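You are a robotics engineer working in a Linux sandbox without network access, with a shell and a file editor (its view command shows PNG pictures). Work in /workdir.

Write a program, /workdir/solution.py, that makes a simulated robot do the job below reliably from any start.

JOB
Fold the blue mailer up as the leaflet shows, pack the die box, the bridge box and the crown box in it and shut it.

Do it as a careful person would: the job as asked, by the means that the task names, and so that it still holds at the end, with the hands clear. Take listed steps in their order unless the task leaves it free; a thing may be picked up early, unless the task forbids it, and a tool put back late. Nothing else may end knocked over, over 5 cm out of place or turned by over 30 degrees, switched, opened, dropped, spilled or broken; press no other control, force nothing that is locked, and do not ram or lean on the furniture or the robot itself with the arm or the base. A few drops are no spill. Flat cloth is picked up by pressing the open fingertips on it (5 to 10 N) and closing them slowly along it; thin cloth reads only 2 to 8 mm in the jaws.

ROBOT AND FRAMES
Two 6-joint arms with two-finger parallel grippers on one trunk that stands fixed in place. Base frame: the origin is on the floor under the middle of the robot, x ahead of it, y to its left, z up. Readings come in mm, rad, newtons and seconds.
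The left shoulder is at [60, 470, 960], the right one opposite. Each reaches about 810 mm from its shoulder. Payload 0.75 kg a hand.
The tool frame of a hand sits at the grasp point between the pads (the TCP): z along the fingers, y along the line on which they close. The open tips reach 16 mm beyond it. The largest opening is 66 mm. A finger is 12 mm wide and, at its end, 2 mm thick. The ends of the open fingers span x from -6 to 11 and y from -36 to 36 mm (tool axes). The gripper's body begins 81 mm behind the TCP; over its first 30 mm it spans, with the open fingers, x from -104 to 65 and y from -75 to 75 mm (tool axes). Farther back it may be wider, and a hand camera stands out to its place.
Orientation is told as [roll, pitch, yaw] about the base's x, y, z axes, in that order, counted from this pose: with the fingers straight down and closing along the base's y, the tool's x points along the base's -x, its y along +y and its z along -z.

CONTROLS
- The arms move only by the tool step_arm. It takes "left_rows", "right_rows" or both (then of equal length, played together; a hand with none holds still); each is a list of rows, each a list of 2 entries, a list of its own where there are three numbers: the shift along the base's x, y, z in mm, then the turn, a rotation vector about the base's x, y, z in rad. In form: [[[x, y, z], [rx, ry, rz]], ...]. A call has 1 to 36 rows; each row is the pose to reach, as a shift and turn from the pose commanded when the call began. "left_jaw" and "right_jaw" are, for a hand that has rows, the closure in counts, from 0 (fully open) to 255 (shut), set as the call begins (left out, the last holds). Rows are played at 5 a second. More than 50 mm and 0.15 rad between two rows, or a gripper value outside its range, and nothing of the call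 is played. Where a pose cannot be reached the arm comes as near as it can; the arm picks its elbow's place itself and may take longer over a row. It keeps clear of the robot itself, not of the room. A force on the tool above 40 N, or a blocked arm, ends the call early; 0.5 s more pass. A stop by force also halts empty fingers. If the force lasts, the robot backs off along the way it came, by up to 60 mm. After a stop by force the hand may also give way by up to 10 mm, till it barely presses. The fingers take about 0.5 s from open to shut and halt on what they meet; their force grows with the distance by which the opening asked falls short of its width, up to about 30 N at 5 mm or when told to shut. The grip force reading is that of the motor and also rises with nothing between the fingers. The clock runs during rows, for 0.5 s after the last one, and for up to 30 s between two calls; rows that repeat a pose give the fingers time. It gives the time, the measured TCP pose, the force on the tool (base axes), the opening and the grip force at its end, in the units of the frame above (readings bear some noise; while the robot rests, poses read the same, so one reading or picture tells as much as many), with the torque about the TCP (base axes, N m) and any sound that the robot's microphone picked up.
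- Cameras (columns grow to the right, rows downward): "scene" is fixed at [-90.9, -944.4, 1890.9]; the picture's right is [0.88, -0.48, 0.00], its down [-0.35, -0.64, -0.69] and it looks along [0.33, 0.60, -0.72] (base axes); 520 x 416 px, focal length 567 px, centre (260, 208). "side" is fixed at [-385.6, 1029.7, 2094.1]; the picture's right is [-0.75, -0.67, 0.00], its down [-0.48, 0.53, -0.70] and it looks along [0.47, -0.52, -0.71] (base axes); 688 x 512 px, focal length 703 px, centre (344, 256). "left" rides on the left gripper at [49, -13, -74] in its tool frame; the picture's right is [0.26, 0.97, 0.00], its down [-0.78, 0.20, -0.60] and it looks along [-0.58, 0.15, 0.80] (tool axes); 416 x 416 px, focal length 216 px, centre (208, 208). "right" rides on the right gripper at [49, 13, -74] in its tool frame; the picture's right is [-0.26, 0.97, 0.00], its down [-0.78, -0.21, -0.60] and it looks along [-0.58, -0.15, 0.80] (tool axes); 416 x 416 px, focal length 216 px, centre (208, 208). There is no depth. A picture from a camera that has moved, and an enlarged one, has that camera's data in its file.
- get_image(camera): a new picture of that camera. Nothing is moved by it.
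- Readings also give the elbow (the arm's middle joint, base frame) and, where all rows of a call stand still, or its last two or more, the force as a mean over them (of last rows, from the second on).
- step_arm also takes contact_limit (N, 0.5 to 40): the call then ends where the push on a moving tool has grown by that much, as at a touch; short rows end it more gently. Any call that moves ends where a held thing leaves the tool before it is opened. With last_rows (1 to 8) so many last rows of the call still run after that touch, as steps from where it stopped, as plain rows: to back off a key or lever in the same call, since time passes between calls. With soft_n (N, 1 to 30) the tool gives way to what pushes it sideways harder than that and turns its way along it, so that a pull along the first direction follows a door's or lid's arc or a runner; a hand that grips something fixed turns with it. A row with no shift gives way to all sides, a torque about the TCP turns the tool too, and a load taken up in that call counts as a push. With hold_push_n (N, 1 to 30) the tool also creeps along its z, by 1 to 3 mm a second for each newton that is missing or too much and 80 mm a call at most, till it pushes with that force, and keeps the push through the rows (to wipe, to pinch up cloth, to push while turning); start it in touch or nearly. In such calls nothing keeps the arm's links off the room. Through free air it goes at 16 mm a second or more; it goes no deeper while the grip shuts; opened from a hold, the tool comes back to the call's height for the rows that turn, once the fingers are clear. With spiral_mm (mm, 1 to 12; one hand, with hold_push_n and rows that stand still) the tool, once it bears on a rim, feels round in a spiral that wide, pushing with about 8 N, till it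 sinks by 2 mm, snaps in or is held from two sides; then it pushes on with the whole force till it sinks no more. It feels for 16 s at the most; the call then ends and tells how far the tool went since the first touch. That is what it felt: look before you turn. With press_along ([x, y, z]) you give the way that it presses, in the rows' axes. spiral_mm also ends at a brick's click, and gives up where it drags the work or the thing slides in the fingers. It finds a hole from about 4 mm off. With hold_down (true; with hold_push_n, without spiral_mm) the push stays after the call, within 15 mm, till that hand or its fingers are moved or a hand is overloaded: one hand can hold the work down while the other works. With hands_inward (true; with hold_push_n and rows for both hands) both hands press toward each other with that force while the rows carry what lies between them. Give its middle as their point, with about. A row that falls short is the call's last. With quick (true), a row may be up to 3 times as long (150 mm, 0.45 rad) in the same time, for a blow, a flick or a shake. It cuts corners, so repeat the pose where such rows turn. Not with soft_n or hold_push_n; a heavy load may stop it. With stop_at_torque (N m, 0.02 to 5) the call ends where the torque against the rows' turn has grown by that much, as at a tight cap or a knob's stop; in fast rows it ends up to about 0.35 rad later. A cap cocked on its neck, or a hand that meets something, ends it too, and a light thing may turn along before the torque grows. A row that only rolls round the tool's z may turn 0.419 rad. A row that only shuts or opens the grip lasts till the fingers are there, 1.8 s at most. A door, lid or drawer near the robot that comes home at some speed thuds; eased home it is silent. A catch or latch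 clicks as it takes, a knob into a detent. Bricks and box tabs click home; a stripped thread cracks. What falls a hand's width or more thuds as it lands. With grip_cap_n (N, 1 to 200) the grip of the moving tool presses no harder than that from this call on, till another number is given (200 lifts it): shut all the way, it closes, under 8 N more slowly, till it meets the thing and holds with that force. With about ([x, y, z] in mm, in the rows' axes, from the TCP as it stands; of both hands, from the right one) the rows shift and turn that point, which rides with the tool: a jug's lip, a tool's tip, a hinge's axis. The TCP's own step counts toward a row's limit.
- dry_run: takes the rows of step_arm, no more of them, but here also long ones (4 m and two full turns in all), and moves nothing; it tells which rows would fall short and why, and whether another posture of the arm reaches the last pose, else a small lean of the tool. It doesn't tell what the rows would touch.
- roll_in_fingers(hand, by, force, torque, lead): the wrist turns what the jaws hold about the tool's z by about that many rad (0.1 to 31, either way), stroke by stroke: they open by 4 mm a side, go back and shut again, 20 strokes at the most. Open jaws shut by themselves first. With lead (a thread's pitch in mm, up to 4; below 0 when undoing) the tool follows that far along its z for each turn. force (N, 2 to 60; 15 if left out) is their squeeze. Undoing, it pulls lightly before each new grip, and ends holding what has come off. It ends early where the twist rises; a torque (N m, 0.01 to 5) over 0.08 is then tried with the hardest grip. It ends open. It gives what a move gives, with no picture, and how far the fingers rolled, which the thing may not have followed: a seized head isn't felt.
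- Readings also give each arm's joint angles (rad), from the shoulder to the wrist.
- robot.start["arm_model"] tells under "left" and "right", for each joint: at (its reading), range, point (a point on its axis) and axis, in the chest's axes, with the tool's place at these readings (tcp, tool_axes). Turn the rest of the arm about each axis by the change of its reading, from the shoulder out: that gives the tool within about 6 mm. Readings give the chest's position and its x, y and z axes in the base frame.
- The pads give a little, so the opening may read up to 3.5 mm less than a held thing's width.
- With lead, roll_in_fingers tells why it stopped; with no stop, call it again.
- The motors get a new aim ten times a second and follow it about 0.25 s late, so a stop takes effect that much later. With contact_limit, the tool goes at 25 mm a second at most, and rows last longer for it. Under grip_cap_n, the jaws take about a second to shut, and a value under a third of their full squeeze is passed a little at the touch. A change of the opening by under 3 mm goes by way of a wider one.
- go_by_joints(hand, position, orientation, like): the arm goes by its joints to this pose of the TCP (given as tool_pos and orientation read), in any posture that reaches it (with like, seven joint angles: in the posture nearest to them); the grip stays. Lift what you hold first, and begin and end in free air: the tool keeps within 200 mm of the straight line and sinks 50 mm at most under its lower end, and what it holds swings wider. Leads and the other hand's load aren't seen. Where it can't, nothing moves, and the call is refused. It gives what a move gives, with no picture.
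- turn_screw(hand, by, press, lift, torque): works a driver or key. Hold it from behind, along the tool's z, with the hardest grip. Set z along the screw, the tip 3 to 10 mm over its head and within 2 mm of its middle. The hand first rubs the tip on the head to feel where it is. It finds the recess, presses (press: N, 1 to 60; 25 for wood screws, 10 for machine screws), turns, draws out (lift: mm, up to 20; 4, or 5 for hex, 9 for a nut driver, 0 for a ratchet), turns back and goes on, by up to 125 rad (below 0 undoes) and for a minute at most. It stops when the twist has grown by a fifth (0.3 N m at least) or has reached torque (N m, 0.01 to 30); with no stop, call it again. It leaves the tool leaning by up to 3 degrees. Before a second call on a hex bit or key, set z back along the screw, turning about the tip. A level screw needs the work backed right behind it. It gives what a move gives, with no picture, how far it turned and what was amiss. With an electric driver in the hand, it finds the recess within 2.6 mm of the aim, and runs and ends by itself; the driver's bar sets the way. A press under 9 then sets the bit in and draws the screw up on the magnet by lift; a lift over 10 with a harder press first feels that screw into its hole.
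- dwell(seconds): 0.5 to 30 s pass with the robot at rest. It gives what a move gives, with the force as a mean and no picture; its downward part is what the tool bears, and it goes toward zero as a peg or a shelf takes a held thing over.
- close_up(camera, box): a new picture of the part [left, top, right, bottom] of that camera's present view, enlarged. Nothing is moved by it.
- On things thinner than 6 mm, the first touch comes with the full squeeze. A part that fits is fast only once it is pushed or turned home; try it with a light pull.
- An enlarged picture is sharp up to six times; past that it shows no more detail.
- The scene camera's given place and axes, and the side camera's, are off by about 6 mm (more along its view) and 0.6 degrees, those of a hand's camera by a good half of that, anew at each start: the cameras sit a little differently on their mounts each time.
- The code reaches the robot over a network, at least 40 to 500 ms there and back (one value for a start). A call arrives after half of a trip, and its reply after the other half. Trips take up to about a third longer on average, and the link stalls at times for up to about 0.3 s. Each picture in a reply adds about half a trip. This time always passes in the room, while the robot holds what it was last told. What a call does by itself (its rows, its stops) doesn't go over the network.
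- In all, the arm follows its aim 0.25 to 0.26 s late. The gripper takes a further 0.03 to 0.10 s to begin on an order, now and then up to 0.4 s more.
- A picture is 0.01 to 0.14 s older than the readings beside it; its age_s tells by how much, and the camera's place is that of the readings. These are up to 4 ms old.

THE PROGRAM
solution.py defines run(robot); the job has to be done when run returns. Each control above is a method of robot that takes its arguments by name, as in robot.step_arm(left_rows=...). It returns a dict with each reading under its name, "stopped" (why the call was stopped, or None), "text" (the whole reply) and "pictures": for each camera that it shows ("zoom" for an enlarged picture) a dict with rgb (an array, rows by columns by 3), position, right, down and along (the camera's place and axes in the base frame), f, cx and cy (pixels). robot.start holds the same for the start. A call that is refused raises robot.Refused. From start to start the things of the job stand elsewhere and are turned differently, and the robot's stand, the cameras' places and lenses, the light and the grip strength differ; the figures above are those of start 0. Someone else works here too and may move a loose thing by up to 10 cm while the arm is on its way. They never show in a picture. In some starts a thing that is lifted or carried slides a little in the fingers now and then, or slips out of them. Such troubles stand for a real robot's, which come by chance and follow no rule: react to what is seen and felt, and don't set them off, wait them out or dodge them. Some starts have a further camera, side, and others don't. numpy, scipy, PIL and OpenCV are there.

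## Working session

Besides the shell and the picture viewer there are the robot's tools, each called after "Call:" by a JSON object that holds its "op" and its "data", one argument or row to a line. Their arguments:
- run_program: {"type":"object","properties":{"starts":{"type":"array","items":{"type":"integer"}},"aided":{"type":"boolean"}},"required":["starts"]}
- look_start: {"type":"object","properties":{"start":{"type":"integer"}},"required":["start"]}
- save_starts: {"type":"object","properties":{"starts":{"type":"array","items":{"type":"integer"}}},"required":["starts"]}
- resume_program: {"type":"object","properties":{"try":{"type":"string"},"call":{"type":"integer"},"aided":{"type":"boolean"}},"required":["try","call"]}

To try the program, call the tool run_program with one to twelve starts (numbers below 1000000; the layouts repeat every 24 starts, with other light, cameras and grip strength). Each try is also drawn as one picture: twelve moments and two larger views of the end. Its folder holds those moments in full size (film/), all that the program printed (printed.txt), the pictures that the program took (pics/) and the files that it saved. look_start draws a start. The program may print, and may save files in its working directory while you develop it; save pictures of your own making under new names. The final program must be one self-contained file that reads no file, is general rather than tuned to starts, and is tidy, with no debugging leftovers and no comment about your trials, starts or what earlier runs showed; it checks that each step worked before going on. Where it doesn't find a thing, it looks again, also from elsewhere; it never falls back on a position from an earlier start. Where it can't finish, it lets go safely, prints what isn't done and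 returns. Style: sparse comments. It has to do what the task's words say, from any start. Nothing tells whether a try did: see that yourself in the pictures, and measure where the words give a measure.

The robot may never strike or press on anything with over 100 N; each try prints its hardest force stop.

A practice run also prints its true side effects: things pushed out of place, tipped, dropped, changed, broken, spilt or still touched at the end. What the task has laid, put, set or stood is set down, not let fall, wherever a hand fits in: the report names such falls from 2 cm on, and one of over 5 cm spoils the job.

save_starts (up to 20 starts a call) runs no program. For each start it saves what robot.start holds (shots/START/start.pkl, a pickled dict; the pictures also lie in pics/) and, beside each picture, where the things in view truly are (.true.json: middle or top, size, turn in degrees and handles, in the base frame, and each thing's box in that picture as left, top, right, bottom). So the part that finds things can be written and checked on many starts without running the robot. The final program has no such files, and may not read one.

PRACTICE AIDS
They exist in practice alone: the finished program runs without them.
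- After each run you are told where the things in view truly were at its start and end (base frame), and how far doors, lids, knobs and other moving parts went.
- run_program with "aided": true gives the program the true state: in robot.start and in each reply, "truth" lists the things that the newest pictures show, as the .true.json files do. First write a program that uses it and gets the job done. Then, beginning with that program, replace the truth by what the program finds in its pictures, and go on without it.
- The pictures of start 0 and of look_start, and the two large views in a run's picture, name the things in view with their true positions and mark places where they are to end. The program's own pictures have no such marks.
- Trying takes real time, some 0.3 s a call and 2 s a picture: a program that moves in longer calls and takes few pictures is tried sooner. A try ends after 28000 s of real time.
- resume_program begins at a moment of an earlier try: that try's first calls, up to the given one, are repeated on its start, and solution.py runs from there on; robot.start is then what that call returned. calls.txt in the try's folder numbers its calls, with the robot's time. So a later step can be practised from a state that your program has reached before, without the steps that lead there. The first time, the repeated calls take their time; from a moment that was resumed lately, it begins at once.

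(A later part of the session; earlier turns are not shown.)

```bash
cd /workdir; cat src/task.py src/pack.py; cat mockall.py; cat mock.py
```

```text
# ---------------------------------------------------------------- the job
class Job(Packer):
    def __init__(self, robot):
        super().__init__(robot)
        self.tries = collections.Counter()

    def survey(self):
        """Finds the boxes, their board and the table's bounds."""
        centre, seen = np.array([480, -110, TABLE]), []
        for views in self.sights(centre):
            seen += views
            for name in set(BOXES) - set(self.blocks):
                self.notice(name, views, centre, 330)
            if len(self.blocks) == len(BOXES) and len(seen) > len(self.trusted):
                break
        else:
            raise Trouble('the boxes were not all found')
        middle = np.mean([block.p for block in self.blocks.values()], 0)
        self.notice('board', seen, middle, 40) or self.find('board', middle, 60)
        self.lay_out(*table_edges(seen, self.mailer))

    def lay_out(self, near, far, right):
        """Chooses where the mailer is to lie (x, y, yaw) for each part of the work."""
        self.bounds = near, far, right
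        print('bounds', self.bounds)
        x = np.clip(near + 100, 362, 382)
        self.places = {'flat': (np.clip(far - 294, 378, 408), 150, 0.14), 'sides': (x, 120 - 0.25 * (x - 368), 0.09),
                       'packing': (388, 20, 0.3), 'lid': (362, 130, 0.08)}

    def astray(self, place, shift, twist):
        x, y, yaw = self.place = self.places[place]
        return np.linalg.norm(self.mailer.p[:2] - [x, y]) > shift or abs(self.mailer.yaw - yaw) > np.radians(twist)

    def achieved(self, part, seen):
        if seen:
            self.done.add(part)
        return part in self.done

    def locked(self, s):
        return self.mailer['outer', s] > 80 and self.mailer['top', s] + self.mailer['inner', s] > 165

    def fasten(self, s):
        self.fast.update({(kind, s): angle for kind, angle in
                          dict(outer=89.5, top=85, inner=95, front_ear=89.5, back_ear=89.5).items()})

    def creasing(self):
        """Steps on the flat blank: each is a name, an action and its arguments."""
        m, arm = self.mailer, self.left
        if m['back'] > 15:
            return
        flat = max(abs(m['front_ear', s]) for s in (1, -1)) < 20
        if m[HANDLE] < 11:
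            return 'raise the left back ear', self.flip, arm, HANDLE, [(84, 137.3)]
        if m[HANDLE] < 79:
            return 'fold the left back ear', self.sweep, arm, HANDLE, 84, 137.3, [(0, -20), (0, -60), (0, -110), (0, -195)], 176
        if m['front_ear', -1] > -45 and self.astray('flat', 22, 7):
            return 'bring the blank into place', self.shift, arm, *self.place
        if m['inner', 1] < 29 and m['front'] < 11:
            return 'raise the left inner wall', self.flip, arm, ('inner', 1), [(0, 223.2)]
        if m['front'] < 11:
            return 'raise the front wall', self.flip, arm, 'front', [(-121.5, v) for v in (25, -25, -50)]
        if m['front'] < 61 and flat:
            return 'fold the front wall', self.sweep, arm, 'front', -121.5, 30, [(45, -60), (40, -75), (30, -110), (20, -135)], 149
        if m['front_ear', 1] < 66:
            return 'fold the left front ear', self.twist_ear, arm, 1, 160, [(10, -195)]
        if m['front_ear', -1] > -45:
            return 'prop the front wall on its right ear', self.twist_ear, arm, -1, -135, [(40, -200)]
        if self.astray('sides', 10, 4):
            return 'move the blank between the hands', self.shift, arm, *self.place
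        return 'fold the back wall', self.raise_back, arm

    def closing(self, arm, s):
        side = arm.name
        if not self.locked(s):
            return f'lock the {side} side', self.lock, arm, s
        return f'press the {side} side home', self.seat, arm, s

    def left_side(self):
        m, arm = self.mailer, self.left
        if self.achieved('left side', ('pressed', 1) in self.done and self.locked(1)):
            return self.fasten(1)
        if not self.locked(1):
            if not self.holder:
                return 'take the back wall again', self.raise_back, arm
            if m['outer', 1] < 33:
                return 'fold the left outer wall', self.hook, arm, 1
            if m['back'] < 80:
                return 'stand the back wall up', self.lean_back, self.right, 87
            if m['top', 1] < 30:
                return 'fold the left wall top', self.crimp, arm, 1
        return self.closing(arm, 1)

    def held_by(self, arm, place):
        """The step that gets the front wall into this hand, or frees both hands."""
        if self.holder and self.holder is not arm:
            return 'let go of the mailer', self.release, self.holder
        if arm and not self.holder:
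            self.astray(place, 0, 0)
            return f'steady the mailer from the {arm.name}', self.steady, arm, *self.place

    def right_side(self):
        m, arm = self.mailer, self.right
        if self.achieved('right side', ('pressed', -1) in self.done and self.locked(-1)):
            self.fast.update(front=84, back=84)
            return self.fasten(-1)
        if step := self.held_by(self.left, 'sides'):
            return step
        if not self.locked(-1):
            for ear in ('back_ear', 'front_ear'):
                if m[ear, -1] < 75:
                    return f"fold the right {ear.replace('_', ' ')}", self.push_round, arm, (ear, -1)
            if min(m['outer', -1], m['top', -1]) < 28:
                return 'fold the right side', self.overturn, arm, -1
        return self.closing(arm, -1)

    def packing(self):
        for name in BOXES:
            if not self.achieved(name, name in self.blocks and self.inside(self.blocks[name].p)):
                if step := self.held_by(None, 'packing'):
                    return step
                if self.astray('packing', 18, 8):
                    return 'bring the mailer to the boxes', self.shift, self.left, *self.place
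                return f'pack the {name}', self.pack, self.right, name

    def shutting(self):
        m = self.mailer
        for name in BOXES:
            self.blocks.pop(name, None)
        if self.achieved('lid', 'lid pressed' in self.done and m['lid'] + m['back'] > 168):
            return
        if m['lid'] > 78:
            return 'press the lid home', self.press_lid, self.left
        if m['tuck'] < 30:
            return self.held_by(self.left, 'lid') or ('fold the tuck flap', self.fold_tuck, self.right)
        for arm in self.right, self.left:
            if m['wing', arm.side] < 82:
                return self.held_by(self.other(arm), 'lid') or (f'fold the {arm.name} wing', self.push_round, arm, ('wing', arm.side))
        if step := self.held_by(None, 'lid'):
            return step
        if self.astray('lid', 25, 10):
            return 'bring the mailer back into place', self.shift, self.left, *self.place
        return 'shut the lid', self.shut, self.left

    def next_step(self):
        for stage in self.creasing, self.left_side, self.right_side, self.packing, self.shutting:
            if step := stage():
                return step

    def advance(self, name, action, arm, *arguments):
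        """Does a step and looks at what came of it."""
        self.tries[name] += 1
        if self.tries[name] > 6:
            raise Trouble(f'could not {name}')
        print(name)
        self.touched = []
        try:
            moved, shift, spread = action(arm, *arguments), 6, 0.45 if action == self.shut else 0.22
        except Trouble as trouble:
            print(f'could not {name}: {trouble}')
            self.get_clear(*(hand for hand in self.arms if hand is not self.holder or hand.width < 0.7))
            moved, shift, spread = {crease: self.mailer[crease] for crease in self.touched}, 12, 0.45
        if action != self.pack:
            self.look(self.other(self.holder) if self.holder else arm, moved, shift, spread)

    def prepare(self):
        self.find_blank()
        self.calibrate()
        self.park(*self.arms)
        self.calibrate_fixed()
        self.survey()
        self.look(self.left)

    def work(self):
        while step := self.next_step():
            self.advance(*step)
        for arm in self.arms:
            self.stand_back(arm)
# ---------------------------------------------------------------- packing
SEATS = {'die box': (4, 37), 'bridge box': (28, -30), 'crown box': (-17, -25)}


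class Packer(Folder):
    def inside(self, p):
        u, v, _ = np.abs(self.mailer.local(p))
        return u < HALF_U and v < HALF_V

    def floor(self, name, p):
        """The point under p on which this block would stand."""
        board = self.blocks.get('board')
        if name == 'board':
            height = 0
        elif self.inside(p):
            height = CARD
        else:
            height = KINDS['board'][0][2] * (not board or board.gap(p[None]) < 0)
        return np.r_[p[:2], TABLE + height]

    def notice(self, name, views, near, radius):
        block = spot(name, views, self.floor(name, near), radius)
        if block and block.p[2] != self.floor(name, block.p)[2]:
            block = spot(name, views, self.floor(name, block.p), 12) or block
        if block:
            before = self.blocks.get(name, block).yaw
            alike = np.pi / 2 if block.size[0] == block.size[1] else np.pi
            self.blocks[name] = Block(name, block.p, before + (block.yaw - before + alike / 2) % alike - alike / 2)
            self.spotted(self.blocks[name])
            return self.blocks[name]

    def sights(self, centre):
        """Pictures of a part of the table: from the fixed cameras, then from the right hand, from place after place."""
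        yield [self.fixed_view(name, centre, 260) for name in self.trusted]
        arm = self.right
        for turned, (x, y) in itertools.product((0, 45), ((0, 0), (100, 0), (-100, 0), (0, 110), (0, -110))):
            target = centre + [x, y, 0]
            pose = self.viewpoint(arm, pointing(bearing(target - arm.shoulder) + turned, 80), target, 300, PAST_FINGERS)
            if not self.hindrance(arm, [pose], OPEN, margin=20):
                self.travel(arm, *pose, OPEN)
                yield [self.hand_view(arm)]

    def find(self, name, near, radius=330):
        for views in self.sights(near):
            if self.notice(name, views, near, radius):
                return self.blocks[name]
        raise Trouble(f'the {name} was not found')

    def grasp_pose(self, box, spin, lean, tilt=0):
        """Fingers on both sides of the box's first dimension; they lean along its sides, and tilt across them."""
        heading = np.degrees(box.yaw) + 90 + spin
        R = turn(np.radians(tilt) * np.array([cos(heading), sin(heading), 0])) @ pointing(heading, 90 - lean)
        return box.p + (4 + abs(sin(tilt)) * 22) * UP + sole(R), R

    def seat_pose(self, box, grasp, lean, tilt):
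        """The hand's pose that sets the box down in its place, and by how many degrees the box then slants.

        The hand leans away from the lid, and tilts away from the nearer side."""
        m, (u, v) = self.mailer, SEATS[box.name]
        R = turn(np.radians(tilt) * np.sign(v) * m.R[:, 0]) @ pointing(np.degrees(m.yaw) + 180, 90 + lean)
        p0, R0 = self.grasp_pose(box, *grasp[:2])
        axes = R @ R0.T @ box.R
        foot = m.at(u, v, CARD / 2) + np.abs(axes[2, :2]) @ box.size[:2] / 2 * UP
        return foot + R @ R0.T @ (p0 - box.p), R, np.degrees(np.arccos(min(1, axes[2, 2])))

    def grasps(self, arm, box):
        spins = (0, 90, 180, 270) if box.size[0] == box.size[1] else (0, 180)
        for spin, lean in itertools.product(spins, range(-36, 41, 4)):
            for tilt in (0, 4, -4, 8, -8):
                p, R = self.grasp_pose(box, spin, lean, tilt)
                if arm.room([(p, R), (p - 50 * R[:, 2], R), (p + 30 * UP, R)]) > 0.02:
                    yield spin, lean, tilt
                    break

    def handling(self, arm, box):
        """The clear grasp and the clear way to set the box down that slant it least."""
        @functools.cache
        def can_take(grasp):
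            return not self.hindrance(arm, [self.grasp_pose(box, *grasp)], OPEN, [box.name, 'board'], margin=2)

        def can_set(grasp, seat, margin):
            p, R, _ = self.seat_pose(box, grasp, *seat)
            return not self.hindrance(arm, [(p + k * UP, R) for k in (0, 35, 75)], box.size[0] + 7, BOXES, margin=margin)

        grasps = [(1.5 * abs(grasp[2]) + 0.15 * abs(grasp[1]) + arm.swing(self.grasp_pose(box, *grasp)[1]), grasp)
                  for grasp in self.grasps(arm, box)]
        for margin in 3.5, 1.5:
            seats = [seat for seat in itertools.product(range(0, 33, 4), (3, 8, 12, 15)) if can_set((0, -seat[0]), seat, margin)]
            pairs = [(rank + self.seat_pose(box, grasp, *seat)[2], grasp, seat) for rank, grasp in grasps for seat in seats]
            for _, grasp, seat in sorted(pairs):
                if can_take(grasp) and can_set(grasp, seat, margin - 1):
                    return grasp, seat
        raise NoWay(f'the {box.name} is out of reach')

    def pick(self, arm, name):
        box = self.blocks[name]
        for _ in range(5):
            grasp, seat = self.handling(arm, box)
            p, R = self.grasp_pose(box, *grasp)
            self.travel(arm, p - 50 * R[:, 2], R, OPEN, 50)
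            self.settle(arm, within=2)
            aimed, box = box, self.notice(name, [self.hand_view(arm)], box.p, 130) or self.find(name, box.p)
            if arm.swing(R) < 0.01 and np.linalg.norm(arm.aim[0] - p) < 55 and np.abs(box.top - aimed.top).max() < 12:
                break
        else:
            raise Trouble(f'the {name} kept moving')
        p, R = self.grasp_pose(box, *grasp)
        print('   grasp', grasp, 'seat', seat, 'slant', round(self.seat_pose(box, grasp, *seat)[2]))
        self.move({arm: [(p - 26 * R[:, 2], R)]}, speed=70)
        self.settle(arm)
        self.move({arm: [(p, R)]}, speed=50)
        self.grip(arm, 0)
        self.glimpse('gripped', arm)
        if abs(arm.width - box.size[0] + 1) > 4:
            raise Trouble(f'the grasp missed the {name}')
        del self.blocks[name]
        self.move({arm: [self.over(arm, p, R, 45)]}, speed=70)
        return box, grasp, seat

    def pack(self, arm, name):
        """Takes a box round the front of the lid and sets it down inside."""
        near = self.blocks[name].p if name in self.blocks else self.find(name, self.mailer.at(0, -150, 0)).p
        self.stand_back(self.other(arm))
        try:
            box, grasp, seat = self.pick(arm, name)
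            p, R, _ = self.seat_pose(box, grasp, *seat)
            self.travel(arm, self.mailer.at(-35, -180, 50), R, arm.width, 45)
            self.travel(arm, p + 80 * UP, R, arm.width)
            near = p
            self.look(None, shift=4)
            p, R, _ = self.seat_pose(box, grasp, *seat)
            self.move({arm: [(p + 75 * UP, R), (p + 55 * UP, R)]}, speed=70)
            self.settle(arm, within=1.5)
            self.move({arm: [(p + 8 * UP, R), (p - UP, R, -2 * UP)]}, speed=45)
            self.glimpse('set', arm)
            self.grip(arm, box.size[0] + 7)
            self.move({arm: [(p + 5 * UP, R), (p + 75 * UP, R)]}, speed=70)
            self.grip(arm, OPEN)
        except NoWay:
            raise
        except Trouble as trouble:
            print(f'the {name} was not packed: {trouble}')
            self.grip(arm, OPEN)
            self.move({arm: [self.over(arm, arm.p, arm.R, 85)]}, speed=70)
        self.notice(name, [self.hand_view(arm)], near, 70) or self.find(name, near)
import sys
src_=open('mock.py').read().replace("G['run'](robot)\n","").replace("G['run'](robot)","")
exec(src_); L_=pickle.load(open('layouts.pkl','rb'))
import base64,zlib
BLOB=base64.b64encode(zlib.compress(open('runs/105_start0/state_cal.pkl','rb').read()))
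for s in [int(a) for a in sys.argv[1:]] or range(24):
    robot.__init__(); b=G['X'].__new__(G['X']).restore(robot,BLOB); l=L_[s]; b.peek=lambda *a,**k:0
    for a in b.arms: a.offset=a.offset*float(os.environ.get('OFF',0)); a.restart(a.tool(a.q))
    b.mailer=G['Mailer'](*l['mailer'][:2],np.radians(l['mailer'][2]))
    b.blocks={k:G['Block'](k,(*c,740 if k=='board' else 745),np.radians(y)) for k,(c,y) in l['blocks'].items()}
    buf=io.StringIO()
    with contextlib.redirect_stdout(buf):
        try:
            b.lay_out(*l['bounds']); exec(os.environ.get('X','')); b.work(); res='ok'
        except Exception as e:
            res=repr(e)
            if not isinstance(e,G['Trouble']): import traceback; traceback.print_exc()
    t=buf.getvalue(); open(f'mock{s}.txt','w').write(t)
    last='';w={}
    for line in t.split('\n'):
        if line[:1].isalpha(): last=line
        if 'MOCK' in line: w.setdefault(last[:28],set()).add(' '.join(line.split()[3:7])[:30])
    w.pop('shut the lid',0)
    print(s,res,round(robot.t),{k:n for k,n in b.tries.items() if n>1 and 'inner' not in k and 'let go' not in k and 'steady' not in k},{k:list(v)[:2] for k,v in w.items()},flush=True)
# kinematic mock: python mock.py  -> runs solution.py with a perfect robot; reports limits, keep-outs, hand clearances
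import numpy as np, pickle, sys, os, io, contextlib
src=open('solution.py').read(); G={'__name__':'sol'}; exec(compile(src,'solution.py','exec'),G)
from scipy.spatial.transform import Rotation
turn=G['turn']; TD=G['TOOL_DOWN']
def hand_points(w):
    P=[]
    for s in (1,-1):
        for z in (0,10,20,35,50,68):
            for x in (-1,0,1):
                for y in (w/2+.1*z, w/2+2.2+.43*z): P.append((x*(5+.345*z),s*y,-z))
    for y in np.linspace(-78,78,7):
        for x in (-22,22):
            for z in (97,127): P.append((x,y,-z))
    for y in (-20,20):
        for z in (82,110): P.append((62,y,-z))
        for z in (116,161):
            for x in (-58,-108): P.append((x,y,-z))
    for z in (160,200,240):
        for x in (-30,30):
            for y in (-30,30): P.append((x,y,-z))
    return np.array(P,float)
class Mock:
    class Refused(Exception): pass
    def __init__(s): s.start=pickle.load(open('shots/22/start.pkl','rb')); s.t=0; s.b=None; s.cmd={}; s.w={'left':66,'right':66}; s.said=set(); s.forced={}
    def warn(s,k,m):
        key=(k,s.b.calls)
        if key not in s.said: s.said.add(key); print('   MOCK call',s.b.calls+1,m)
    def q(s,arm,pose):
        return arm.joints(pose[0]+pose[1]@G['TIP'],pose[1])+arm.offset
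    def check(s):
        pts={}
        for a in s.b.arms:
            q=a.goal if a.force.any() or s.forced.get(a.name) else s.q(a,s.cmd.get(a.name,a.sent)); p,R=a.pose(q); pts[a]=P=p+hand_points(s.w[a.name])@R.T
            if (q<a.LOW-.04).any() or (q>a.HIGH+.04).any(): s.warn('lim'+a.name,f'{a.name} joint limit {q.round(2)}')
            pr,Rr=a.tool(q); Pr=pr+(hand_points(66)+G['TIP'])@Rr.T
            if ((Pr[:,0]<205)&(Pr[:,2]<848)).any(): s.warn('plat'+a.name,f'{a.name} platform {p.round()}')
            n=len(hand_points(0))-(7*4+12+12)
            if P[n:,2].min()<742: s.warn('tab'+a.name,f'{a.name} body on table {P[n:,2].min():.0f}')
            m=s.b.mailer; Rs,ps=m.frames()
            for i,name in enumerate(G['NAMES']):
                l=(P[n:]-ps[i])@Rs[i]
                if ((abs(l[:,2])<5)&G['_inside'](i,l[:,:2],5)).any(): s.warn('hit'+a.name+str(name),f'{a.name} body near {name}')
        d=np.linalg.norm(pts[s.b.left][:,None]-pts[s.b.right],axis=2).min()
        if d<22: s.warn('hands',f'hands {d:.0f} apart')
    def reply(s):
        r={'stopped':None,'text':'','t':s.t}
        for a in s.b.arms:
            q=s.q(a,s.cmd.get(a.name,a.sent)) if s.raw.get(a.name) else a.goal; k=-a.side; p,R=a.tool(q)
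            r.update({a.name+'_joint angles':np.insert(q*[k,1,1,k,1,k],2,0),a.name+'_grip_width':s.w[a.name],a.name+'_tool_pos':p,a.name+'_orientation':Rotation.from_matrix(R@TD).as_euler('xyz'),a.name+'_ft_force':np.zeros(3),a.name+'_ft_torque':np.zeros(3),a.name+'_grasp_force':0})
        return r
    def step_arm(s,**k):
        s.raw={}; base={a.name:a.sent for a in s.b.arms}
        for n in s.w:
            if k.get('grip_cap_n',200)==14 and n+'_jaw' in k and s.w[n]>60: s.w[n]=58.
            elif k.get(n+'_jaw')==255 and getattr(s,'size',0) and s.w[n]>60: s.w[n]=s.size-1; s.size=0
            elif n+'_jaw' in k: s.w[n]=float(np.interp(k[n+"_jaw"],[0,40,80,160,200,240,255],[66,56,45,25,14,4,1.8]))
        for i in range(max(len(k.get(n+'_rows',[])) for n in s.w)):
            for n in s.w:
                if n+'_rows' in k: d,r=k[n+'_rows'][i]; s.cmd[n]=(base[n][0]+d,turn(r)@base[n][1])
            s.check(); s.t+=.2
        s.forced={a.name:a.force.any() for a in s.b.arms}; s.t+=.8; return s.reply()
    def go_by_joints(s,hand,position,orientation,like):
        s.cmd[hand]=(np.array(position),Rotation.from_euler('xyz',orientation).as_matrix()@TD); s.raw={hand:1}; s.t+=3; return s.reply()
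    def get_image(s,camera): return {}
    def dwell(s,seconds): s.raw={}; s.t+=seconds; return s.reply()
robot=Mock()
restore=G['Dev'].restore
def r2(self,rb,blob):
    restore(self,rb,blob); robot.b=self; robot.w={a.name:a.width for a in self.arms}; return self
G['Dev'].restore=r2
def peek(self,tag,*a,expect=None,**k):
    for n,v in (expect or {}).items(): self.mailer[n]=v
    print('  peek',tag,'t',round(robot.t))
G['Dev'].probing=False; G['Dev'].peek=peek; G['Dev'].store=lambda *a:None; G['Dev'].snap=lambda *a,**k:None
def look(self,arm,moved=None,*a,**k):
    self.mailer=self.mailer.folded(moved or {})
    if arm: self.overlook(arm)
    print('  look t',round(robot.t)); return self.mailer
G['Dev'].look=look
def notice(self,name,views,near,radius):
    if name not in self.blocks: self.blocks[name]=G['Block'](name,self.mailer.at(*G['SEATS'][name],1.5),self.mailer.yaw+np.pi/2)
    return self.blocks[name]
G['Dev'].notice=notice; G['Dev'].hand_view=G['Dev'].fixed_view=lambda *a:None
pick=G['Packer'].pick
def pk(self,arm,name):
    robot.size=self.blocks[name].size[0]
    try: return pick(self,arm,name)
    finally: robot.size=0
G['Packer'].pick=pk
G['run'](robot)
```

```bash
cd /workdir; sed -n '222,372p' src/job.py
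```

```text
            spot, grasp = option
            poses = [(m.on(name, *spot), m.frames()[0][INDEX[name]] @ grasp) for m in states]
            line = spot - np.arange(80)[:, None] * grasp[:2, 2]
            depth = np.any([_inside(INDEX[n], line, 0.1) for n in (name, *touch)], 0).sum()
            edge, R = self.mailer.on(name, *line[depth - 1]), poses[0][1]
            return [(edge + k * R[:, 2], R) for k in (-9, 0.6 * depth)] + poses, [self.mailer] * 2 + states

        options = [(10 * i + 4 * k + arm.swing(plan((spot, grasp))[0][0][1]), (spot, grasp))
                   for i, spot in enumerate(spots) for k, heading in enumerate(headings)
                   for grasp in (flatwise(heading, roll) for roll in rolls)]
        before, first, *poses = plan(self.arrange(arm, options, plan, 6, [name, *touch], holds))[0]
        self.travel(arm, *before, width)
        self.move({arm: [first, poses[0]]}, speed=70)
        self.settle(arm, within=2)
        self.grip(arm, 0)
        if arm.width < 0.7:
            raise Trouble(f'the pinch missed the {name}')
        return [(*pose, m) for pose, m in zip(poses, states)]

    def carry(self, arm, steps, speed=80):
        self.move({arm: [(p, R) for p, R, _ in steps]}, speed=speed)
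        self.mailer = steps[-1][2].copy()
        self.probe_all(arm, self.mailer)

    def between(self, start, end, steps):
        """States of the mailer on the way from some crease angles to others."""
        return [self.mailer.folded({name: start.get(name, self.mailer[name]) * (1 - t) + end[name] * t for name in end})
                for t in np.linspace(0, 1, steps + 1)]

    def slide(self, m, x, y, yaw):
        """States of the mailer on the way to another place."""
        states, spin = [], (yaw - m.yaw + np.pi) % (2 * np.pi) - np.pi
        for t, up in ((0, 0), (0.05, 2), (0.5, 2), (1, 2), (1, 0)):
            states.append(m.copy())
            states[-1].p, states[-1].R = m.p + np.r_[t * ([x, y] - m.p[:2]), up], turn(t * spin * UP) @ m.R
        return states

    def shift(self, arm, *place):
        """Slides the mailer to this place by its front wall or, while that is down, by its ear."""
        m = self.mailer
        if m['front'] > 50:
            states = self.slide(m.folded({'front': max(80, m['front'])}), *place)
            steps = self.take(arm, 'front', [(-101, v) for v in (25, -25, 45)], (0, -15, 15, -30, 30), states, (), width=30)
        else:
            steps = self.take(arm, HANDLE, [(95, 115)], (-90, -75, -105, -60, -120), self.slide(m, *place))
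        self.carry(arm, steps)
        self.unpinch(arm)
        return {'front': m['front']}

    def twist_ear(self, arm, s, most, holds):
        """Pinches a front ear from above and turns it this far; it springs back about half of the way."""
        ear, leaned, rest = ('front_ear', s), self.mailer['front'], 0.565 * (most - 14 * np.sign(most))
        states = self.between({'front': 88}, {'front': 88, ear: most}, 8)
        steps = self.take(arm, ear, [(-100, 123 * s)], (0, -15 * s, 15 * s), states, holds, ['front'], width=26)
        self.carry(arm, steps)
        self.carry(arm, [step for step in steps[::-1] if abs(step[2][ear] - most) < abs(rest - most) + 8])
        self.unpinch(arm, 16, 35)
        return {ear: rest, 'front': max(leaned, 80 * (most < 0))}

    def hook(self, arm, s):
        """Pinches a side by its inner wall and lifts the outer wall with it."""
        inner, top, outer = ('inner', s), ('top', s), ('outer', s)
        self.mailer[inner] = min(self.mailer[inner] + 20, max(self.mailer[inner], 55))
        for bent in (50, 38, 26):
            states = self.between({}, {outer: 4, inner: 80}, 2) + self.between({outer: 4, inner: 80}, {outer: 92, inner: bent}, 5)[1:]
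            states.append(self.mailer.folded({outer: 47, inner: 42}))
            try:
                steps = self.take(arm, inner, [(0, 205 * s)], [-90 * s + k for k in ANY_SIDE], states, (),
                                  [top, ('front_ear', s), ('back_ear', s)], 58)
            except NoWay:
                continue
            print('hook', bent)
            self.carry(arm, steps, 60)
            self.unpinch(arm)
            return {outer: 45, inner: 40}
        raise NoWay('the side wall is out of reach')

    def push_round(self, arm, flap):
        """Pushes a standing ear or wing round against its wall with the shut fingers."""
        m, (kind, s) = self.mailer, flap
        angles = np.r_[m[flap] - 18, np.linspace(m[flap], 176, int((176 - m[flap]) / 22) + 1)]
        rim, spot = EDGES[EDGES[:, 0] == INDEX[flap], 1:3], {'front_ear': -101, 'back_ear': 97, 'wing': 178}[kind]
        give = np.interp(angles, (m[flap], m[flap] + 20, 176), (0, 8, -11)) * (kind == 'wing')
        states = [m.folded({flap: angle, 'lid': m['lid'] + bend}) for angle, bend in zip(angles, give)]

        def plan(R):
            poses = []
            for state in states:
                axes, origin = (part[INDEX[flap]] for part in state.frames())
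                p = origin + axes @ [spot, 122 * s, -CARD / 2 - 3]
                while finger_gap(origin + rim @ axes[:, :2].T, p, R, 0) < 1.5:
                    p = p - axes[:, 2]
                poses.append((p, R))
            return poses, [m] + states[1:]

        if kind == 'front_ear':
            options = leaning(arm, m.R[:, 0], (0, 6, 12, 18), [s * k for k in (15, 25, 5, 35)])
        else:
            best = 65 if kind == 'back_ear' else 55
            options = [(abs(k - best) + abs(dip - 33) + abs(roll) / 20, pointing(np.degrees(m.yaw) - s * k, dip, roll))
                       for k in (35, 45, 55, 65, 75) for dip in (16, 22, 28, 35, 45) for roll in (0, 45, -45, 90, -90, 135, -135)]
        poses = plan(self.arrange(arm, options, plan, 0, [flap, PANELS[flap][0]]))[0]
        p, R = poses[0]
        self.travel(arm, p - 35 * R[:, 2], R, 0)
        self.move({arm: poses}, speed=60, rest=1)
        self.glimpse('pushed', arm, flap, 'lid', 'back')
        self.move({arm: poses[:-5:-1] + [(poses[-4][0] - 70 * R[:, 2], R)]}, speed=80)
        return {flap: 90}

    def steady(self, arm, *place):
        """Takes the mailer to this place by one end of its front wall, and keeps it there."""
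        s, front = arm.side, 84 if self.mailer['outer', -1] > 80 else 87
        states = self.slide(self.mailer.folded({'front': front}), *place)
        self.carry(arm, self.take(arm, 'front', [(-102, 54 * s), (-101, 48 * s)], [-s * k for k in (30, 40, 20, 10)], states, (),
                                  width=26, rolls=[90 + 90 * s]))
        p, R = arm.aim
        self.move({arm: [(p - UP, R, -6 * UP)]})
        self.holder = arm
        return {'front': front}

    def fold_tuck(self, arm):
        """Folds the tuck flap no further than it has to go: its spring is what keeps the lid shut."""
        s, states = arm.side, self.between({}, {'lid': -4, 'tuck': 95}, 6)
        steps = self.take(arm, 'tuck', [(258, 58 * s)], [-s * k for k in (90, 100, 80, 110, 70)], states, width=40)
        self.carry(arm, steps)
        self.glimpse('tuck', arm, 'tuck', 'lid', 'back')
        self.carry(arm, steps[:2:-1])
        self.unpinch(arm, 24, 40)
        return {'tuck': 47, 'lid': 0}

    def pin(self, arm):
        """Holds the mailer down by the ridge of a side, clear of the wing."""
        m, s = self.mailer, arm.side

        def plan(R):
            p = m.at(0, 83.5 * s, WALL + 1.5) + sole(R)
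            return [(p + 10 * UP, R), (p - UP, R)], [m, m]

        options = leaning(arm, -s * m.R[:, 1], (38, 32, 45, 55), (0, 10, -10, 20, -20))
        above, on = plan(self.arrange(arm, options, plan, 0, [(k, s) for k in ('outer', 'top', 'inner', 'front_ear', 'back_ear', 'wing')]))[0]
        self.travel(arm, *above, 0)
        self.settle(arm)
        self.move({arm: [(*on, -4 * UP), (*on, -12 * UP)]}, speed=20)
        self.holder = arm

    def shut(self, arm):
        """The front finger leads the tuck flap in behind the front wall; then the rear one presses the lid down."""
        self.pin(self.other(arm))
        m, back = self.mailer, self.mailer.R[:, 0]
        level, start = 180 - m['back'], m['lid']
        way = [(start, m['tuck'] - 22), (start, m['tuck']), (start + 4, 66)]
```

```bash
cd /workdir; cat src/head.py src/arm.py; cat src/x_dev.py src/e49.py
```

```text
import collections
import contextlib
import copy
import functools
import itertools

import cv2
import numpy as np
from scipy.optimize import least_squares
from scipy.spatial.distance import cdist
from scipy.spatial.transform import Rotation

UP = np.array([0, 0, 1.0])


class Trouble(Exception):
    """A step that could not be done."""


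class NoWay(Trouble):
    """A step for which no clear poses were found."""


def turn(vector):
    return Rotation.from_rotvec(vector).as_matrix()


def rotvec(R):
    return Rotation.from_matrix(R).as_rotvec()


def unit(v):
    v = np.asarray(v, float)
    return v / np.linalg.norm(v)


def cos(degrees):
    return np.cos(np.radians(degrees))


def sin(degrees):
    return np.sin(np.radians(degrees))


# ---------------------------------------------------------------- the arms
TOOL_DOWN = np.diag([-1.0, 1, -1])
TIP = np.array([3.2, 0, 16.0])
OPEN = 66.0


def _spin(axis, a):
    c, s = np.cos(a), np.sin(a)
    return np.array({'x': [[1, 0, 0], [0, c, -s], [0, s, c]], 'y': [[c, 0, s], [0, 1, 0], [-s, 0, c]],
                     'z': [[c, -s, 0], [s, c, 0], [0, 0, 1]]}[axis])


def pointing(heading, dip=90, roll=0):
    """Tool axes with the fingers at this heading and dip; without roll they close level, across the heading."""
    heading, dip, roll = np.radians([heading, dip, roll])
    return _spin('z', heading) @ _spin('y', dip - np.pi / 2) @ TOOL_DOWN @ _spin('z', roll)


# The hand's body as blocks (low and high corner), from the fingertips: slide rail, both cameras, wrist.
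BLOCKS = np.array([((-22, -78, -127), (22, 78, -97)), ((22, -20, -110), (62, 20, -82)),
                   ((-108, -22, -161), (-30, 22, -116)), ((-30, -30, -230), (30, 30, -127))], float)
BODY = np.array([(x, y, z) for low, high in BLOCKS
                 for x in np.linspace(low[0], high[0], 3) for y in np.linspace(low[1], high[1], 2 + int(high[1] / 20))
                 for z in np.linspace(low[2], high[2], 2 + int((high[2] - low[2]) / 40))])


def hand_points(p, R, width):
    fingers = [(x * (5 + 0.345 * d), s * (width / 2 + y), -d) for d in (0, 15, 30, 50, 70)
               for x in (-1, 1) for s in (1, -1) for y in (0.1 * d, 2.2 + 0.43 * d)]
    return p + np.vstack([BODY, fingers]) @ R.T


def body_gap(points, p, R):
    local = ((points - p) @ R)[:, None]
    return np.sqrt((np.maximum(np.maximum(BLOCKS[:, 0] - local, local - BLOCKS[:, 1]), 0) ** 2).sum(2).min(initial=1e6))


def finger_gap(points, p, R, width):
    x, y, z = ((points - p) @ R).T
    d, y = np.clip(-z, 0, 72), np.abs(y) - width / 2
    outside = [np.abs(x) - 5 - 0.345 * d, np.maximum(0.1 * d - y, y - 2.2 - 0.43 * d), np.maximum(z, -97 - z)]
    return np.sqrt((np.maximum(outside, 0) ** 2).sum(0).min(initial=1e6))


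class Arm:
    """One arm. Joints: azimuth, shoulder, elbow, forearm roll, wrist pitch, wrist roll.

    Its poses are those of the point midway between the fingertips, corrected by the calibration."""
    LOW = np.array([-3.0, -1.7, 0.55, -2.95, 0.25, -2.95])
    HIGH = np.array([3.0, 1.2, 3.0, 2.95, 2.1, 2.95])
    STIFFNESS = np.array([43, 265, 227, 10.4, 37, 10.4])
    UPPER, FORE, HAND = 305.94, 300.0, 199.7
    BEND = np.arctan2(60, 300)
    FLANGE = np.array([[0, 0, 1.0], [0, 1, 0], [-1, 0, 0]])

    def __init__(self, name, start):
        self.name, self.side = name, 1 if name == 'left' else -1
        self.shoulder = np.array(start['chest position']) + [60, 470 * self.side, 0]
        self.offset, self.mount = np.zeros(6), np.zeros(6)
        self.read(start)
        self.restart(self.tool(self.q))

    def read(self, reply):
        s = -self.side
        self.q = np.array(reply[self.name + '_joint angles'])[[0, 1, 3, 4, 5, 6]] * [s, 1, 1, s, 1, s]
        self.width = reply[self.name + '_grip_width']
        self.told = (np.array(reply[self.name + '_tool_pos']),
                     Rotation.from_euler('xyz', reply[self.name + '_orientation']).as_matrix() @ TOOL_DOWN)

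    def restart(self, sent):
        self.sent, self.goal = sent, self.q.copy()
        self.way, self.trim, self.force = np.zeros(6), np.zeros(6), np.zeros(3)

    def chain(self, q):
        """Elbow, wrist and the tool's axes."""
        R = _spin('z', q[0])
        elbow = self.shoulder + R @ _spin('y', q[1] + self.BEND)[:, 2] * self.UPPER
        R = R @ _spin('y', q[1] + q[2] - np.pi / 2)
        return elbow, elbow + R[:, 0] * self.FORE, R @ _spin('x', q[3]) @ _spin('y', q[4]) @ _spin('x', q[5]) @ self.FLANGE

    def tool(self, q):
        _, wrist, R = self.chain(q)
        return wrist + R[:, 2] * self.HAND, R

    def pose(self, q):
        p, R = self.tool(q + self.offset)
        return p + R @ TIP, R

    @property
    def p(self):
        return self.pose(self.q)[0]

    @property
    def R(self):
        return self.pose(self.q)[1]

    @property
    def aim(self):
        return self.pose(self.goal)

    def swing(self, R):
        return np.linalg.norm(rotvec(R @ self.aim[1].T))

    def joints(self, p, R):
        d = p - R @ TIP - R[:, 2] * self.HAND - self.shoulder
        a, b, reach = self.UPPER, self.FORE, np.linalg.norm(d)
        lift = np.arccos(np.clip((a * a + reach * reach - b * b) / (2 * a * reach), -1, 1))
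        bend = np.arccos(np.clip((reach * reach - a * a - b * b) / (2 * a * b), -1, 1))
        q = [np.arctan2(d[1], d[0]), np.arctan2(np.hypot(d[0], d[1]), d[2]) - lift - self.BEND, bend + self.BEND]
        W = (_spin('z', q[0]) @ _spin('y', q[1] + q[2] - np.pi / 2)).T @ R @ self.FLANGE.T
        wrist = [np.arctan2(W[1, 0], -W[2, 0]), np.arccos(np.clip(W[0, 0], -1, 1)), np.arctan2(W[0, 1], W[0, 2])]
        return np.array(q + wrist) - self.offset

    def room(self, poses):
        """How far, in rad, these poses in a row stay from the joints' limits."""
        q = np.unwrap([self.joints(*pose[:2]) for pose in poses], axis=0)
        return min((q - self.LOW).min(), (self.HIGH - q).min())

    def torque(self, q, force):
        here = self.pose(q)[0]
        return np.array([(self.pose(q + 1e-3 * e)[0] - here) @ force for e in np.eye(6)])

    def command(self, q, force):
        """Takes q as the next goal; gives the pose to ask for, allowing for sag, friction and a force to exert."""
        elbow, wrist, R = self.chain(q)
        out = np.array([np.cos(q[0]), np.sin(q[0]), 0])
        upper, fore, hand = (elbow - self.shoulder) @ out, (wrist - elbow) @ out, R[:, 2] @ out
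        sag = np.array([0, 0.0564 * upper + 0.0386 * fore + 2.84 * hand, 0.0273 * fore + 2 * hand, 0, 0, 0])
        sag[3:5] = 5 * np.hypot(*R[:2, 2]) * np.array([0, np.cos(q[3])])
        friction = np.array([5.4, 0.5 + 0.53 * abs(sag[1]), 6.9, 2.5, 2.2, 5.0])
        spring = self.torque(q, force) / self.STIFFNESS if force.any() else 0
        self.way = np.clip(self.way + (q - self.goal) / 0.0015, -1, 1)
        self.trim *= np.exp(-np.abs(q - self.goal) / 0.15)
        self.goal, self.force = q, force
        return self.tool(q + (self.way * friction - sag) / 1000 + spring + self.trim)

    def between(self, a, b, t):
        """The pose at share t of the way between two sets of joint angles."""
        (p0, R0), (p1, R1) = self.pose(a), self.pose(b)
        if np.abs(b - a)[3:].max() < 0.8:
            R = turn(t * rotvec(R1 @ R0.T)) @ R0
        else:
            R = self.pose(a + t * (b - a))[1]
        return p0 + t * (p1 - p0), R

    def balls(self):
        elbow, wrist, _ = self.chain(self.q + self.offset)
        hand = hand_points(self.p, self.R, self.width)
        links = np.vstack([np.linspace(self.shoulder, elbow, 10), np.linspace(elbow, wrist, 10)])
        return [(links, 75), (hand[:len(BODY)], 30), (hand[len(BODY):], 16)]

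    def camera(self, picture):
        """Where the hand's camera is said to sit, in tool axes."""
        p, R = self.told
        axes = np.column_stack([picture['right'], picture['down'], picture['along']])
        return (np.array(picture['position']) - p) @ R, Rotation.from_matrix(R.T @ axes).as_matrix()


def counts(width):
    return int(np.interp(width, [0, 0.5, 4, 14, 25, 45, 56, OPEN], [255, 250, 240, 200, 160, 80, 40, 0]))


class Body:
    """Both arms, moved along fingertip poses (place, axes) or (place, axes, force to exert)."""

    def __init__(self, robot):
        self.robot = robot
        self.left, self.right = self.arms = [Arm(name, robot.start) for name in ('left', 'right')]

    def call(self, control, **arguments):
        reply = getattr(self.robot, control)(**arguments)
        if 'left_tool_pos' in reply:
            for arm in self.arms:
                arm.read(reply)
        return reply

    def jump(self, arm, p, R):
        """Goes by the joints, in free air; afterwards the commanded pose is known for sure."""
        q = arm.joints(p, R)
        p, R = arm.tool(q)
        s = -arm.side
        self.call('go_by_joints', hand=arm.name, position=p.tolist(), like=np.insert(q * [s, 1, 1, s, 1, s], 2, 0).tolist(),
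                  orientation=Rotation.from_matrix(R @ TOOL_DOWN).as_euler('xyz').tolist())
        arm.restart((p, R))

    def move(self, paths, speed=140, jaws=None, rest=0, **options):
        """paths: for each arm a list of poses; the arms go through theirs in step. jaws: openings in mm."""
        plans = {arm: [] for arm in paths}
        for k in range(max(map(len, paths.values()))):
            legs, rows = {}, 1
            for arm, path in paths.items():
                p, R, *force = path[min(k, len(path) - 1)]
                q0, f0 = plans[arm][-1] if plans[arm] else (arm.goal, arm.force)
                q = arm.joints(np.asarray(p, float), R)
                if np.linalg.norm(arm.pose(q)[0] - p) > 3:
                    raise Trouble(f'the {arm.name} arm cannot reach {np.round(p)}')
                legs[arm] = q0, q, f0, np.array(force[0] if force else np.zeros(3), float)
                probes = [arm.between(q0, q, t) for t in np.linspace(0, 1, 5)]
                swing = 4 * max(np.linalg.norm(rotvec(b[1] @ a[1].T)) for a, b in zip(probes, probes[1:]))
                rows = max(rows, swing / min(0.115, speed / 700), np.linalg.norm(p - probes[0][0]) / (speed / 5),
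                           np.linalg.norm(legs[arm][3] - f0) / 4)
            rows = int(np.ceil(rows))
            for arm, (q0, q, f0, f) in legs.items():
                plans[arm] += [(arm.joints(*arm.between(q0, q, t)), f0 + t * (f - f0)) for t in np.arange(1, rows + 1) / rows]
        poses = {arm: [arm.command(*step) for step in plan + plan[-1:] * rest] for arm, plan in plans.items()}
        options.update({arm.name + '_jaw': counts(width) for arm, width in (jaws or {}).items()})
        self.play(poses, options)

    def play(self, poses, options):
        def gap(a, b):
            return max(np.linalg.norm(a[0] - b[0]) / 48, np.linalg.norm(rotvec(a[1] @ b[1].T)) / 0.145)

        while any(poses.values()):
            rows, last = {arm: [] for arm in poses}, {arm: arm.sent for arm in poses}
            for _ in range(36):
                if not any(poses.values()) or any(r and np.linalg.norm(r[-1][1]) > 2.8 for r in rows.values()):
                    break
                share = 1 / np.ceil(max(gap(poses[arm][0], last[arm]) for arm in poses) + 1e-9)
                for arm in poses:
                    (p0, R0), (p, R) = last[arm], poses[arm].pop(0) if share == 1 else poses[arm][0]
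                    p, R = last[arm] = p0 + share * (p - p0), turn(share * rotvec(R @ R0.T)) @ R0
                    rows[arm].append([(p - arm.sent[0]).tolist(), rotvec(R @ arm.sent[1].T).tolist()])
            reply = self.call('step_arm', **{arm.name + '_rows': rows[arm] for arm in rows}, **options)
            short = [key for key in reply if 'out of reach' in key or 'short' in key]
            for arm in poses:
                arm.sent = last[arm]
            if reply['stopped'] or short and any(np.linalg.norm(arm.told[0] - arm.sent[0]) > 20 for arm in poses):
                for arm in poses:
                    arm.restart(arm.told)
                raise Trouble(f"a move was cut short: {reply['stopped'] or short[0]}")

    def settle(self, *arms, within=1.2):
        """Works off what the joints still lack of their goals."""
        for _ in range(3):
            poses = {}
            for arm in arms:
                if np.linalg.norm(arm.p - arm.aim[0]) > within:
                    lack = arm.goal - arm.q
                    off = np.abs(lack) > 0.0012
                    onward = np.sign(lack) * arm.way > 0.5
                    arm.trim += np.clip(lack, -0.03, 0.03) * (off & onward)
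                    arm.way = np.where(off, np.sign(lack), arm.way)
                    poses[arm] = [arm.command(arm.goal, arm.force)]
            if not poses:
                break
            self.play(poses, {})

    def grip(self, arm, width, **options):
        self.move({arm: [(*arm.aim, arm.force)]}, jaws={arm: width}, rest=1, **options)


import pickle
from PIL import Image
np.set_printoptions(precision=1, suppress=True, linewidth=200)
say = print
if __name__ != 'sol':
    LOG = open('log.txt', 'w', buffering=1)
    def print(*a, **k): say(*a, file=LOG, **k)
class Dev:
    n = 0
    calls = 0
    def call(self, control, **a):
        r = super().call(control, **a)
        self.calls += 1
        if 'truth' in r:
            self.now = {t['name']: t for t in r['truth']}
            self.T = {**(self.T if control in ('get_image', 'close_up') else {}), **self.now} if control in ('get_image', 'close_up') else {}
        if 't' in r: self.t = r['t']
        if 'left_tool_pos' in r: self.last = r
        if r.get('stopped') or 'click' in r.get('text', '') or 'thud' in r.get('text', '') or 'sound' in r:
            print('   !!', r.get('stopped'), r.get('sound'), [l for l in r['text'].split('\n') if 'click' in l or 'thud' in l][:2])
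        if any('out of reach' in k or 'short' in k for k in r): print('   !! SHORT', self.calls + 0, {k: v for k, v in r.items() if 'reach' in k or 'short' in k}, [(a.p - a.aim[0]) for a in self.arms], r['text'][:300].replace('\n', '|'))
        return r
    whys = []; T = {}; now = {}
    @property
    def real(self): return type(self.robot).__name__ != 'Mock'
    def glimpse(self, tag, arm, *names):
        if not self.real: return
        self.call('get_image', camera=arm.name); now = self.now; m = self.mailer
        print(f"  {tag} #{self.calls} at{m.local(arm.p)} e{(arm.p - arm.aim[0]) @ m.R} F{np.round(np.array(self.last[arm.name + '_ft_force']) @ m.R)} w{arm.width}", now.get('blue mailer', {}).get('centre'), *[now.get(self.true_name(n), {}).get('now') for n in names])
    def saw(self, m, views):
        T = self.T; t = T.get('blue mailer'); ab = lambda n: n[:2] if isinstance(n, str) else 'rl'[n[1] > 0] + ''.join(w[0] for w in n[0].split('_'))
        out = []
        for n in NAMES[1:]:
            k = T.get(self.true_name(n), {}).get('now')
            if abs(m[n] - self.said.get(n, 0)) > 4 or k is not None and abs(k - m[n]) > 3.5:
                out.append(f"{ab(n)}={m[n]:.0f}" + (f"({k:.0f})" if k is not None and abs(k - m[n]) > 2 else '?' if k is None and T else ''))
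                self.said = {**self.said, n: m[n]}
        print(f"  saw z{self.n} #{self.calls} t{self.t:.0f} {m.p[:2]} {np.degrees(m.yaw):.1f}", f"e{(m.p - t['centre'])} {np.degrees(m.yaw) - t['yaw'] - 90:.1f}" if t else '', f"{share_found(views):.2f}", *out)
        pickle.dump(dict(tag='look', truth=T, before=self.mailer.__dict__, mailer=m.copy().__dict__, arms=[(a.q, a.offset, a.width) for a in self.arms],
                         views={k: {j: x for j, x in v.__dict__.items() if j not in ('blue', 'tint', 'dark', 'dim', 'votes')} for k, v in enumerate(views)}), open(f'v{self.n:02d}.pkl', 'wb'))
        ims = []
        for v in views:
            im = v.rgb.copy()
            for p in edges_in_view(m, v)[2][::2]: cv2.circle(im, np.round(p - .5).astype(int).tolist(), 1, (255, 255, 0), -1)
            ims.append(cv2.resize(im, (v.width * 416 // v.height, 416)))
        self.keep(np.hstack(ims), 'look')
    said = {}
    def look(self, *a, **k):
        m = super().look(*a, **k); self.store(str(self.calls), quiet=True); return m
    def hindrance(self, arm, poses, width, touch=(), alone=False, margin=4, mailer=None):
        why = super().hindrance(arm, poses, width, touch, alone, margin, mailer)
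        if why == 'the card' and len(poses) == 1 and mailer:
            out = []
            for n in NAMES:
                c = mailer.cloud([k for k in NAMES if k != n]); r = c[c[:, 2] > TABLE + 5]
                out.append((body_gap(c, *poses[0][:2]) - 2, 'body', str(n)))
                if n not in touch: out.append((finger_gap(r, *poses[0][:2], width), 'finger', str(n)))
            why = ' '.join(min(out)[1:])
        return why
    def why(self, why, poses):
        arm = self.worker
        if why == 'the joints':
            q = np.unwrap([arm.joints(*p[:2]) for p in poses], axis=0); lo, hi = q - arm.LOW, arm.HIGH - q
            k, j = np.unravel_index(np.minimum(lo, hi).argmin(), q.shape); why = f"q{j}{'-' if lo[k, j] < 0 else '+'}"
        elif not why:
            o = self.other(arm); why = f'gap{min(min(body_gap(h, *o.aim), finger_gap(h, *o.aim, 14)) for h in [hand_points(*p[:2], 20) for p in poses]) // 5 * 5:.0f}'
        self.whys = self.whys + [why]
        if __import__('os').environ.get('V'): print('       ', np.round(poses[0][1][:, 2] @ self.mailer.R, 2).tolist(), np.round(poses[0][1][:, 0] @ self.mailer.R, 1).tolist(), why)
    def chosen(self, arm, poses, stance, gap):
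        m = self.mailer; f = lambda v: np.round(v @ m.R, 2).tolist()
        print(f"     {arm.name} z{f(poses[0][1][:, 2])}>{f(poses[-1][1][:, 2])} x{poses[0][1][:, 0] @ m.R} other at{m.local(stance[0])} z{f(stance[1][:, 2])} x{stance[1][:, 0] @ m.R} gap {gap:.0f}")
    def arrange(self, *a):
        self.whys = []; self.worker = a[0]
        try: return super().arrange(*a)
        except Trouble:
            print('      ', collections.Counter(self.whys)); raise
    probing = True
    def probe(self, tag, arm, name, width):
        if not self.probing: return
        self.call('get_image', camera=arm.name); R = arm.R; m = self.mailer
        y = R[:, 1] * np.sign(R[:, 1] @ -self.outward(name)); now = getattr(self, 'now', {})
        print(f" {tag} tip{m.local(arm.p - width / 2 * y - sole(R))} e{(arm.p - arm.aim[0]) @ m.R} a={now.get(self.true_name(name), {}).get('now')} c{now.get('blue mailer', {}).get('centre')} w{arm.width}")
    def probe_all(self, arm, m):
        if self.probing != 2: return
        v = self.fixed_view('side', m.at(20, 0, 50), 260); self.keep(v.rgb, 'p')
        self.ang(f"  e{(arm.p - arm.aim[0]) @ m.R} w{arm.width}", 2.5)
    def show(self, tag='', *arms):
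        print(f'{tag} #{self.calls} t{self.t:.0f}', *[f"{a.name[0]} at{self.mailer.local(a.p)} e{(a.p - a.aim[0]) @ self.mailer.R} F{np.round(np.array(self.last[a.name + '_ft_force']) @ self.mailer.R)} w{a.width}" for a in arms or self.arms])
    def ang(self, tag='', thr=0.9):
        now = getattr(self, 'now', {})
        m = now.get('blue mailer', {})
        ab = lambda n: ''.join(w[0] for w in n.split()[2:]) + ('' if len(n.split()) > 3 else n.split()[-1][1:])
        print('  ', tag, m.get('centre'), m.get('yaw'), m.get('tilt'), ' '.join(f"{ab(n)}={t['now']:.0f}" for n, t in sorted(now.items()) if 'now' in t and abs(t['now']) > thr))
    def snap(self, tag, centre=None, radius=200, cams=None):
        for name in cams or self.fixed:
            v = self.fixed_view(name, self.mailer.at(20, 0, 50) if centre is None else centre, radius) if name in self.fixed else self.hand_view(getattr(self, name))
            self.keep(v.rgb, f'{tag}_{name}')
            self.ang(tag + ' ' + name)
    def keep(self, rgb, name):
        Image.fromarray(rgb).save(f'z{self.n:02d}_{name}.png'); self.n += 1
    def store(self, tag, quiet=False):
        self.snapshots = getattr(self, 'snapshots', {})
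        for v in self.fixed.values():
            for k in ('rgb', 'blue', 'tint', 'dark', 'dim', 'votes'): v.__dict__.pop(k, None)
        d = {k: v for k, v in self.__dict__.items() if k not in ('robot', 'worker', 'snapshots', 'arms', 'left', 'right', 'fixed', 'mailer', 'last', 'now')}
        d.update(holder=self.holder and self.holder.name, blocks={}, _blocks={k: (b.p, b.yaw) for k, b in self.blocks.items()})
        d.update(_arms=[a.__dict__ for a in self.arms], _fixed={k: v.__dict__ for k, v in self.fixed.items()}, _mailer=self.mailer.__dict__)
        pickle.dump(d, open(f'state_{tag}.pkl', 'wb'))
        if not quiet: print(f'== state {tag} after call {self.calls}, t {self.t:.0f}')
    def restore(self, robot, blob):
        import base64, zlib
        d = pickle.loads(zlib.decompress(base64.b64decode(blob)))
        def make(cls, dd):
            o = cls.__new__(cls); o.__dict__.update(dd); return o
        self.left, self.right = self.arms = [make(Arm, a) for a in d.pop('_arms')]
        self.fixed = {k: make(View, v) for k, v in d.pop('_fixed').items()}
        self.mailer = make(Mailer, d.pop('_mailer'))
        self.blocks, self.holder, self.touched, self.done, self.tries, self.fast = {}, None, [], set(), collections.Counter(), {}; d.pop('things', 0)
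        self.__dict__.update(d); self.robot = robot; self.last = robot.start
        self.holder = self.holder and getattr(self, self.holder); self.blocks = {k: Block(k, *v) for k, v in d.get('_blocks', {}).items()}
        return self
    TRUE = {'front': 'front wall', 'back': 'back wall', 'lid': 'lid', 'tuck': 'tuck flap', 'front_ear': 'front ear', 'back_ear': 'back ear', 'wing': 'lid wing', 'outer': 'outer wall', 'top': 'wall top', 'inner': 'inner wall'}
    def true_name(self, n):
        return 'blue mailer ' + (self.TRUE[n] if isinstance(n, str) else ('left ' if n[1] > 0 else 'right ') + self.TRUE[n[0]])
    def peek(self, tag, centre=None, radius=220, hands=None, save=True, expect=None, keep=False):
        m = self.mailer.copy() if keep else self.mailer; T = {}; views = {}
        for name in list(self.fixed) + [a.name for a in (self.arms if hands is None else hands)]:
            views[name] = self.fixed_view(name, m.at(30, 0, 50) if centre is None else centre, radius) if name in self.fixed else self.hand_view(getattr(self, name))
            T.update(self.now)
        self.now = T; before = m.copy()
        for n in NAMES[1:]:
            t = T.get(self.true_name(n))
            if t: m[n] = t['now']
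        t = T.get('blue mailer')
        if t:
            if not hasattr(self, 'bias'): self.bias = (m.p - t['centre'], m.yaw - np.radians(t['yaw']))
            m.p, m.R = np.r_[(t['centre'] + self.bias[0])[:2], 741.5], turn([0, 0, np.radians(t['yaw']) + self.bias[1]])
        if save:
            pickle.dump(dict(tag=tag, truth=T, before=before.__dict__, mailer=m.copy().__dict__, arms=[(a.q, a.offset, a.width) for a in self.arms],
                             views={k: {j: x for j, x in v.__dict__.items() if j not in ('blue', 'tint', 'dark', 'dim', 'votes')} for k, v in views.items()}), open(f'v{self.n:02d}_{tag}.pkl', 'wb'))
            H = 416
            self.keep(np.hstack([cv2.resize(v.rgb, (v.width * H // v.height, H)) for v in views.values()]), tag)
        if not keep: fit(m, list(views.values()), unsure(1.5, 0.7, creases=0.5), reaches=(4, 3, 2, 1.5))
        self.ang(tag); self.T = T
    def dev_things(self, T=None):
        self.blocks = {n: Block(n, c, np.radians(y)) for n, c, y in (('board', (507, -183, 740), -93), ('die box', (587, -188, 745), -87), ('bridge box', (502, -183, 745), -94), ('crown box', (422, -178, 745), -100))}
    def spotted(self, block):
        t = self.now.get(block.name.replace('board', 'dispatch board')); al = 90 if block.name[0] == 'c' else 180
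        print(f"  spot {block.name} {block.p} {np.degrees(block.yaw):.0f}", f"local{self.mailer.local(block.p)[:2]}" if self.inside(block.p) else '', f"e{block.p[:2] - t['centre'][:2]} {(np.degrees(block.yaw) - t['yaw'] + al / 2) % al - al / 2:.0f} z{t['centre'][2]} tilt{t['tilt']}" if t else '')
    def steps(self, n=99, until=None):
        for _ in range(n):
            step = self.next_step()
            if not step or until and until in step[0]: break
            self.advance(*step)
class X(Dev, Job): pass
def run(robot):
    import traceback, time
    b = X(robot) if BLOB is None else X.__new__(X).restore(robot, BLOB)
    try:
        if BLOB is None: b.prepare()
        b.work(); say('DONE', b.calls, round(time.process_time()), {k: n for k, n in b.tries.items() if n > 1})
    except Exception as e:
        print(traceback.format_exc()); say('FAILED', b.calls, repr(e), {k: n for k, n in b.tries.items() if n > 1})
```

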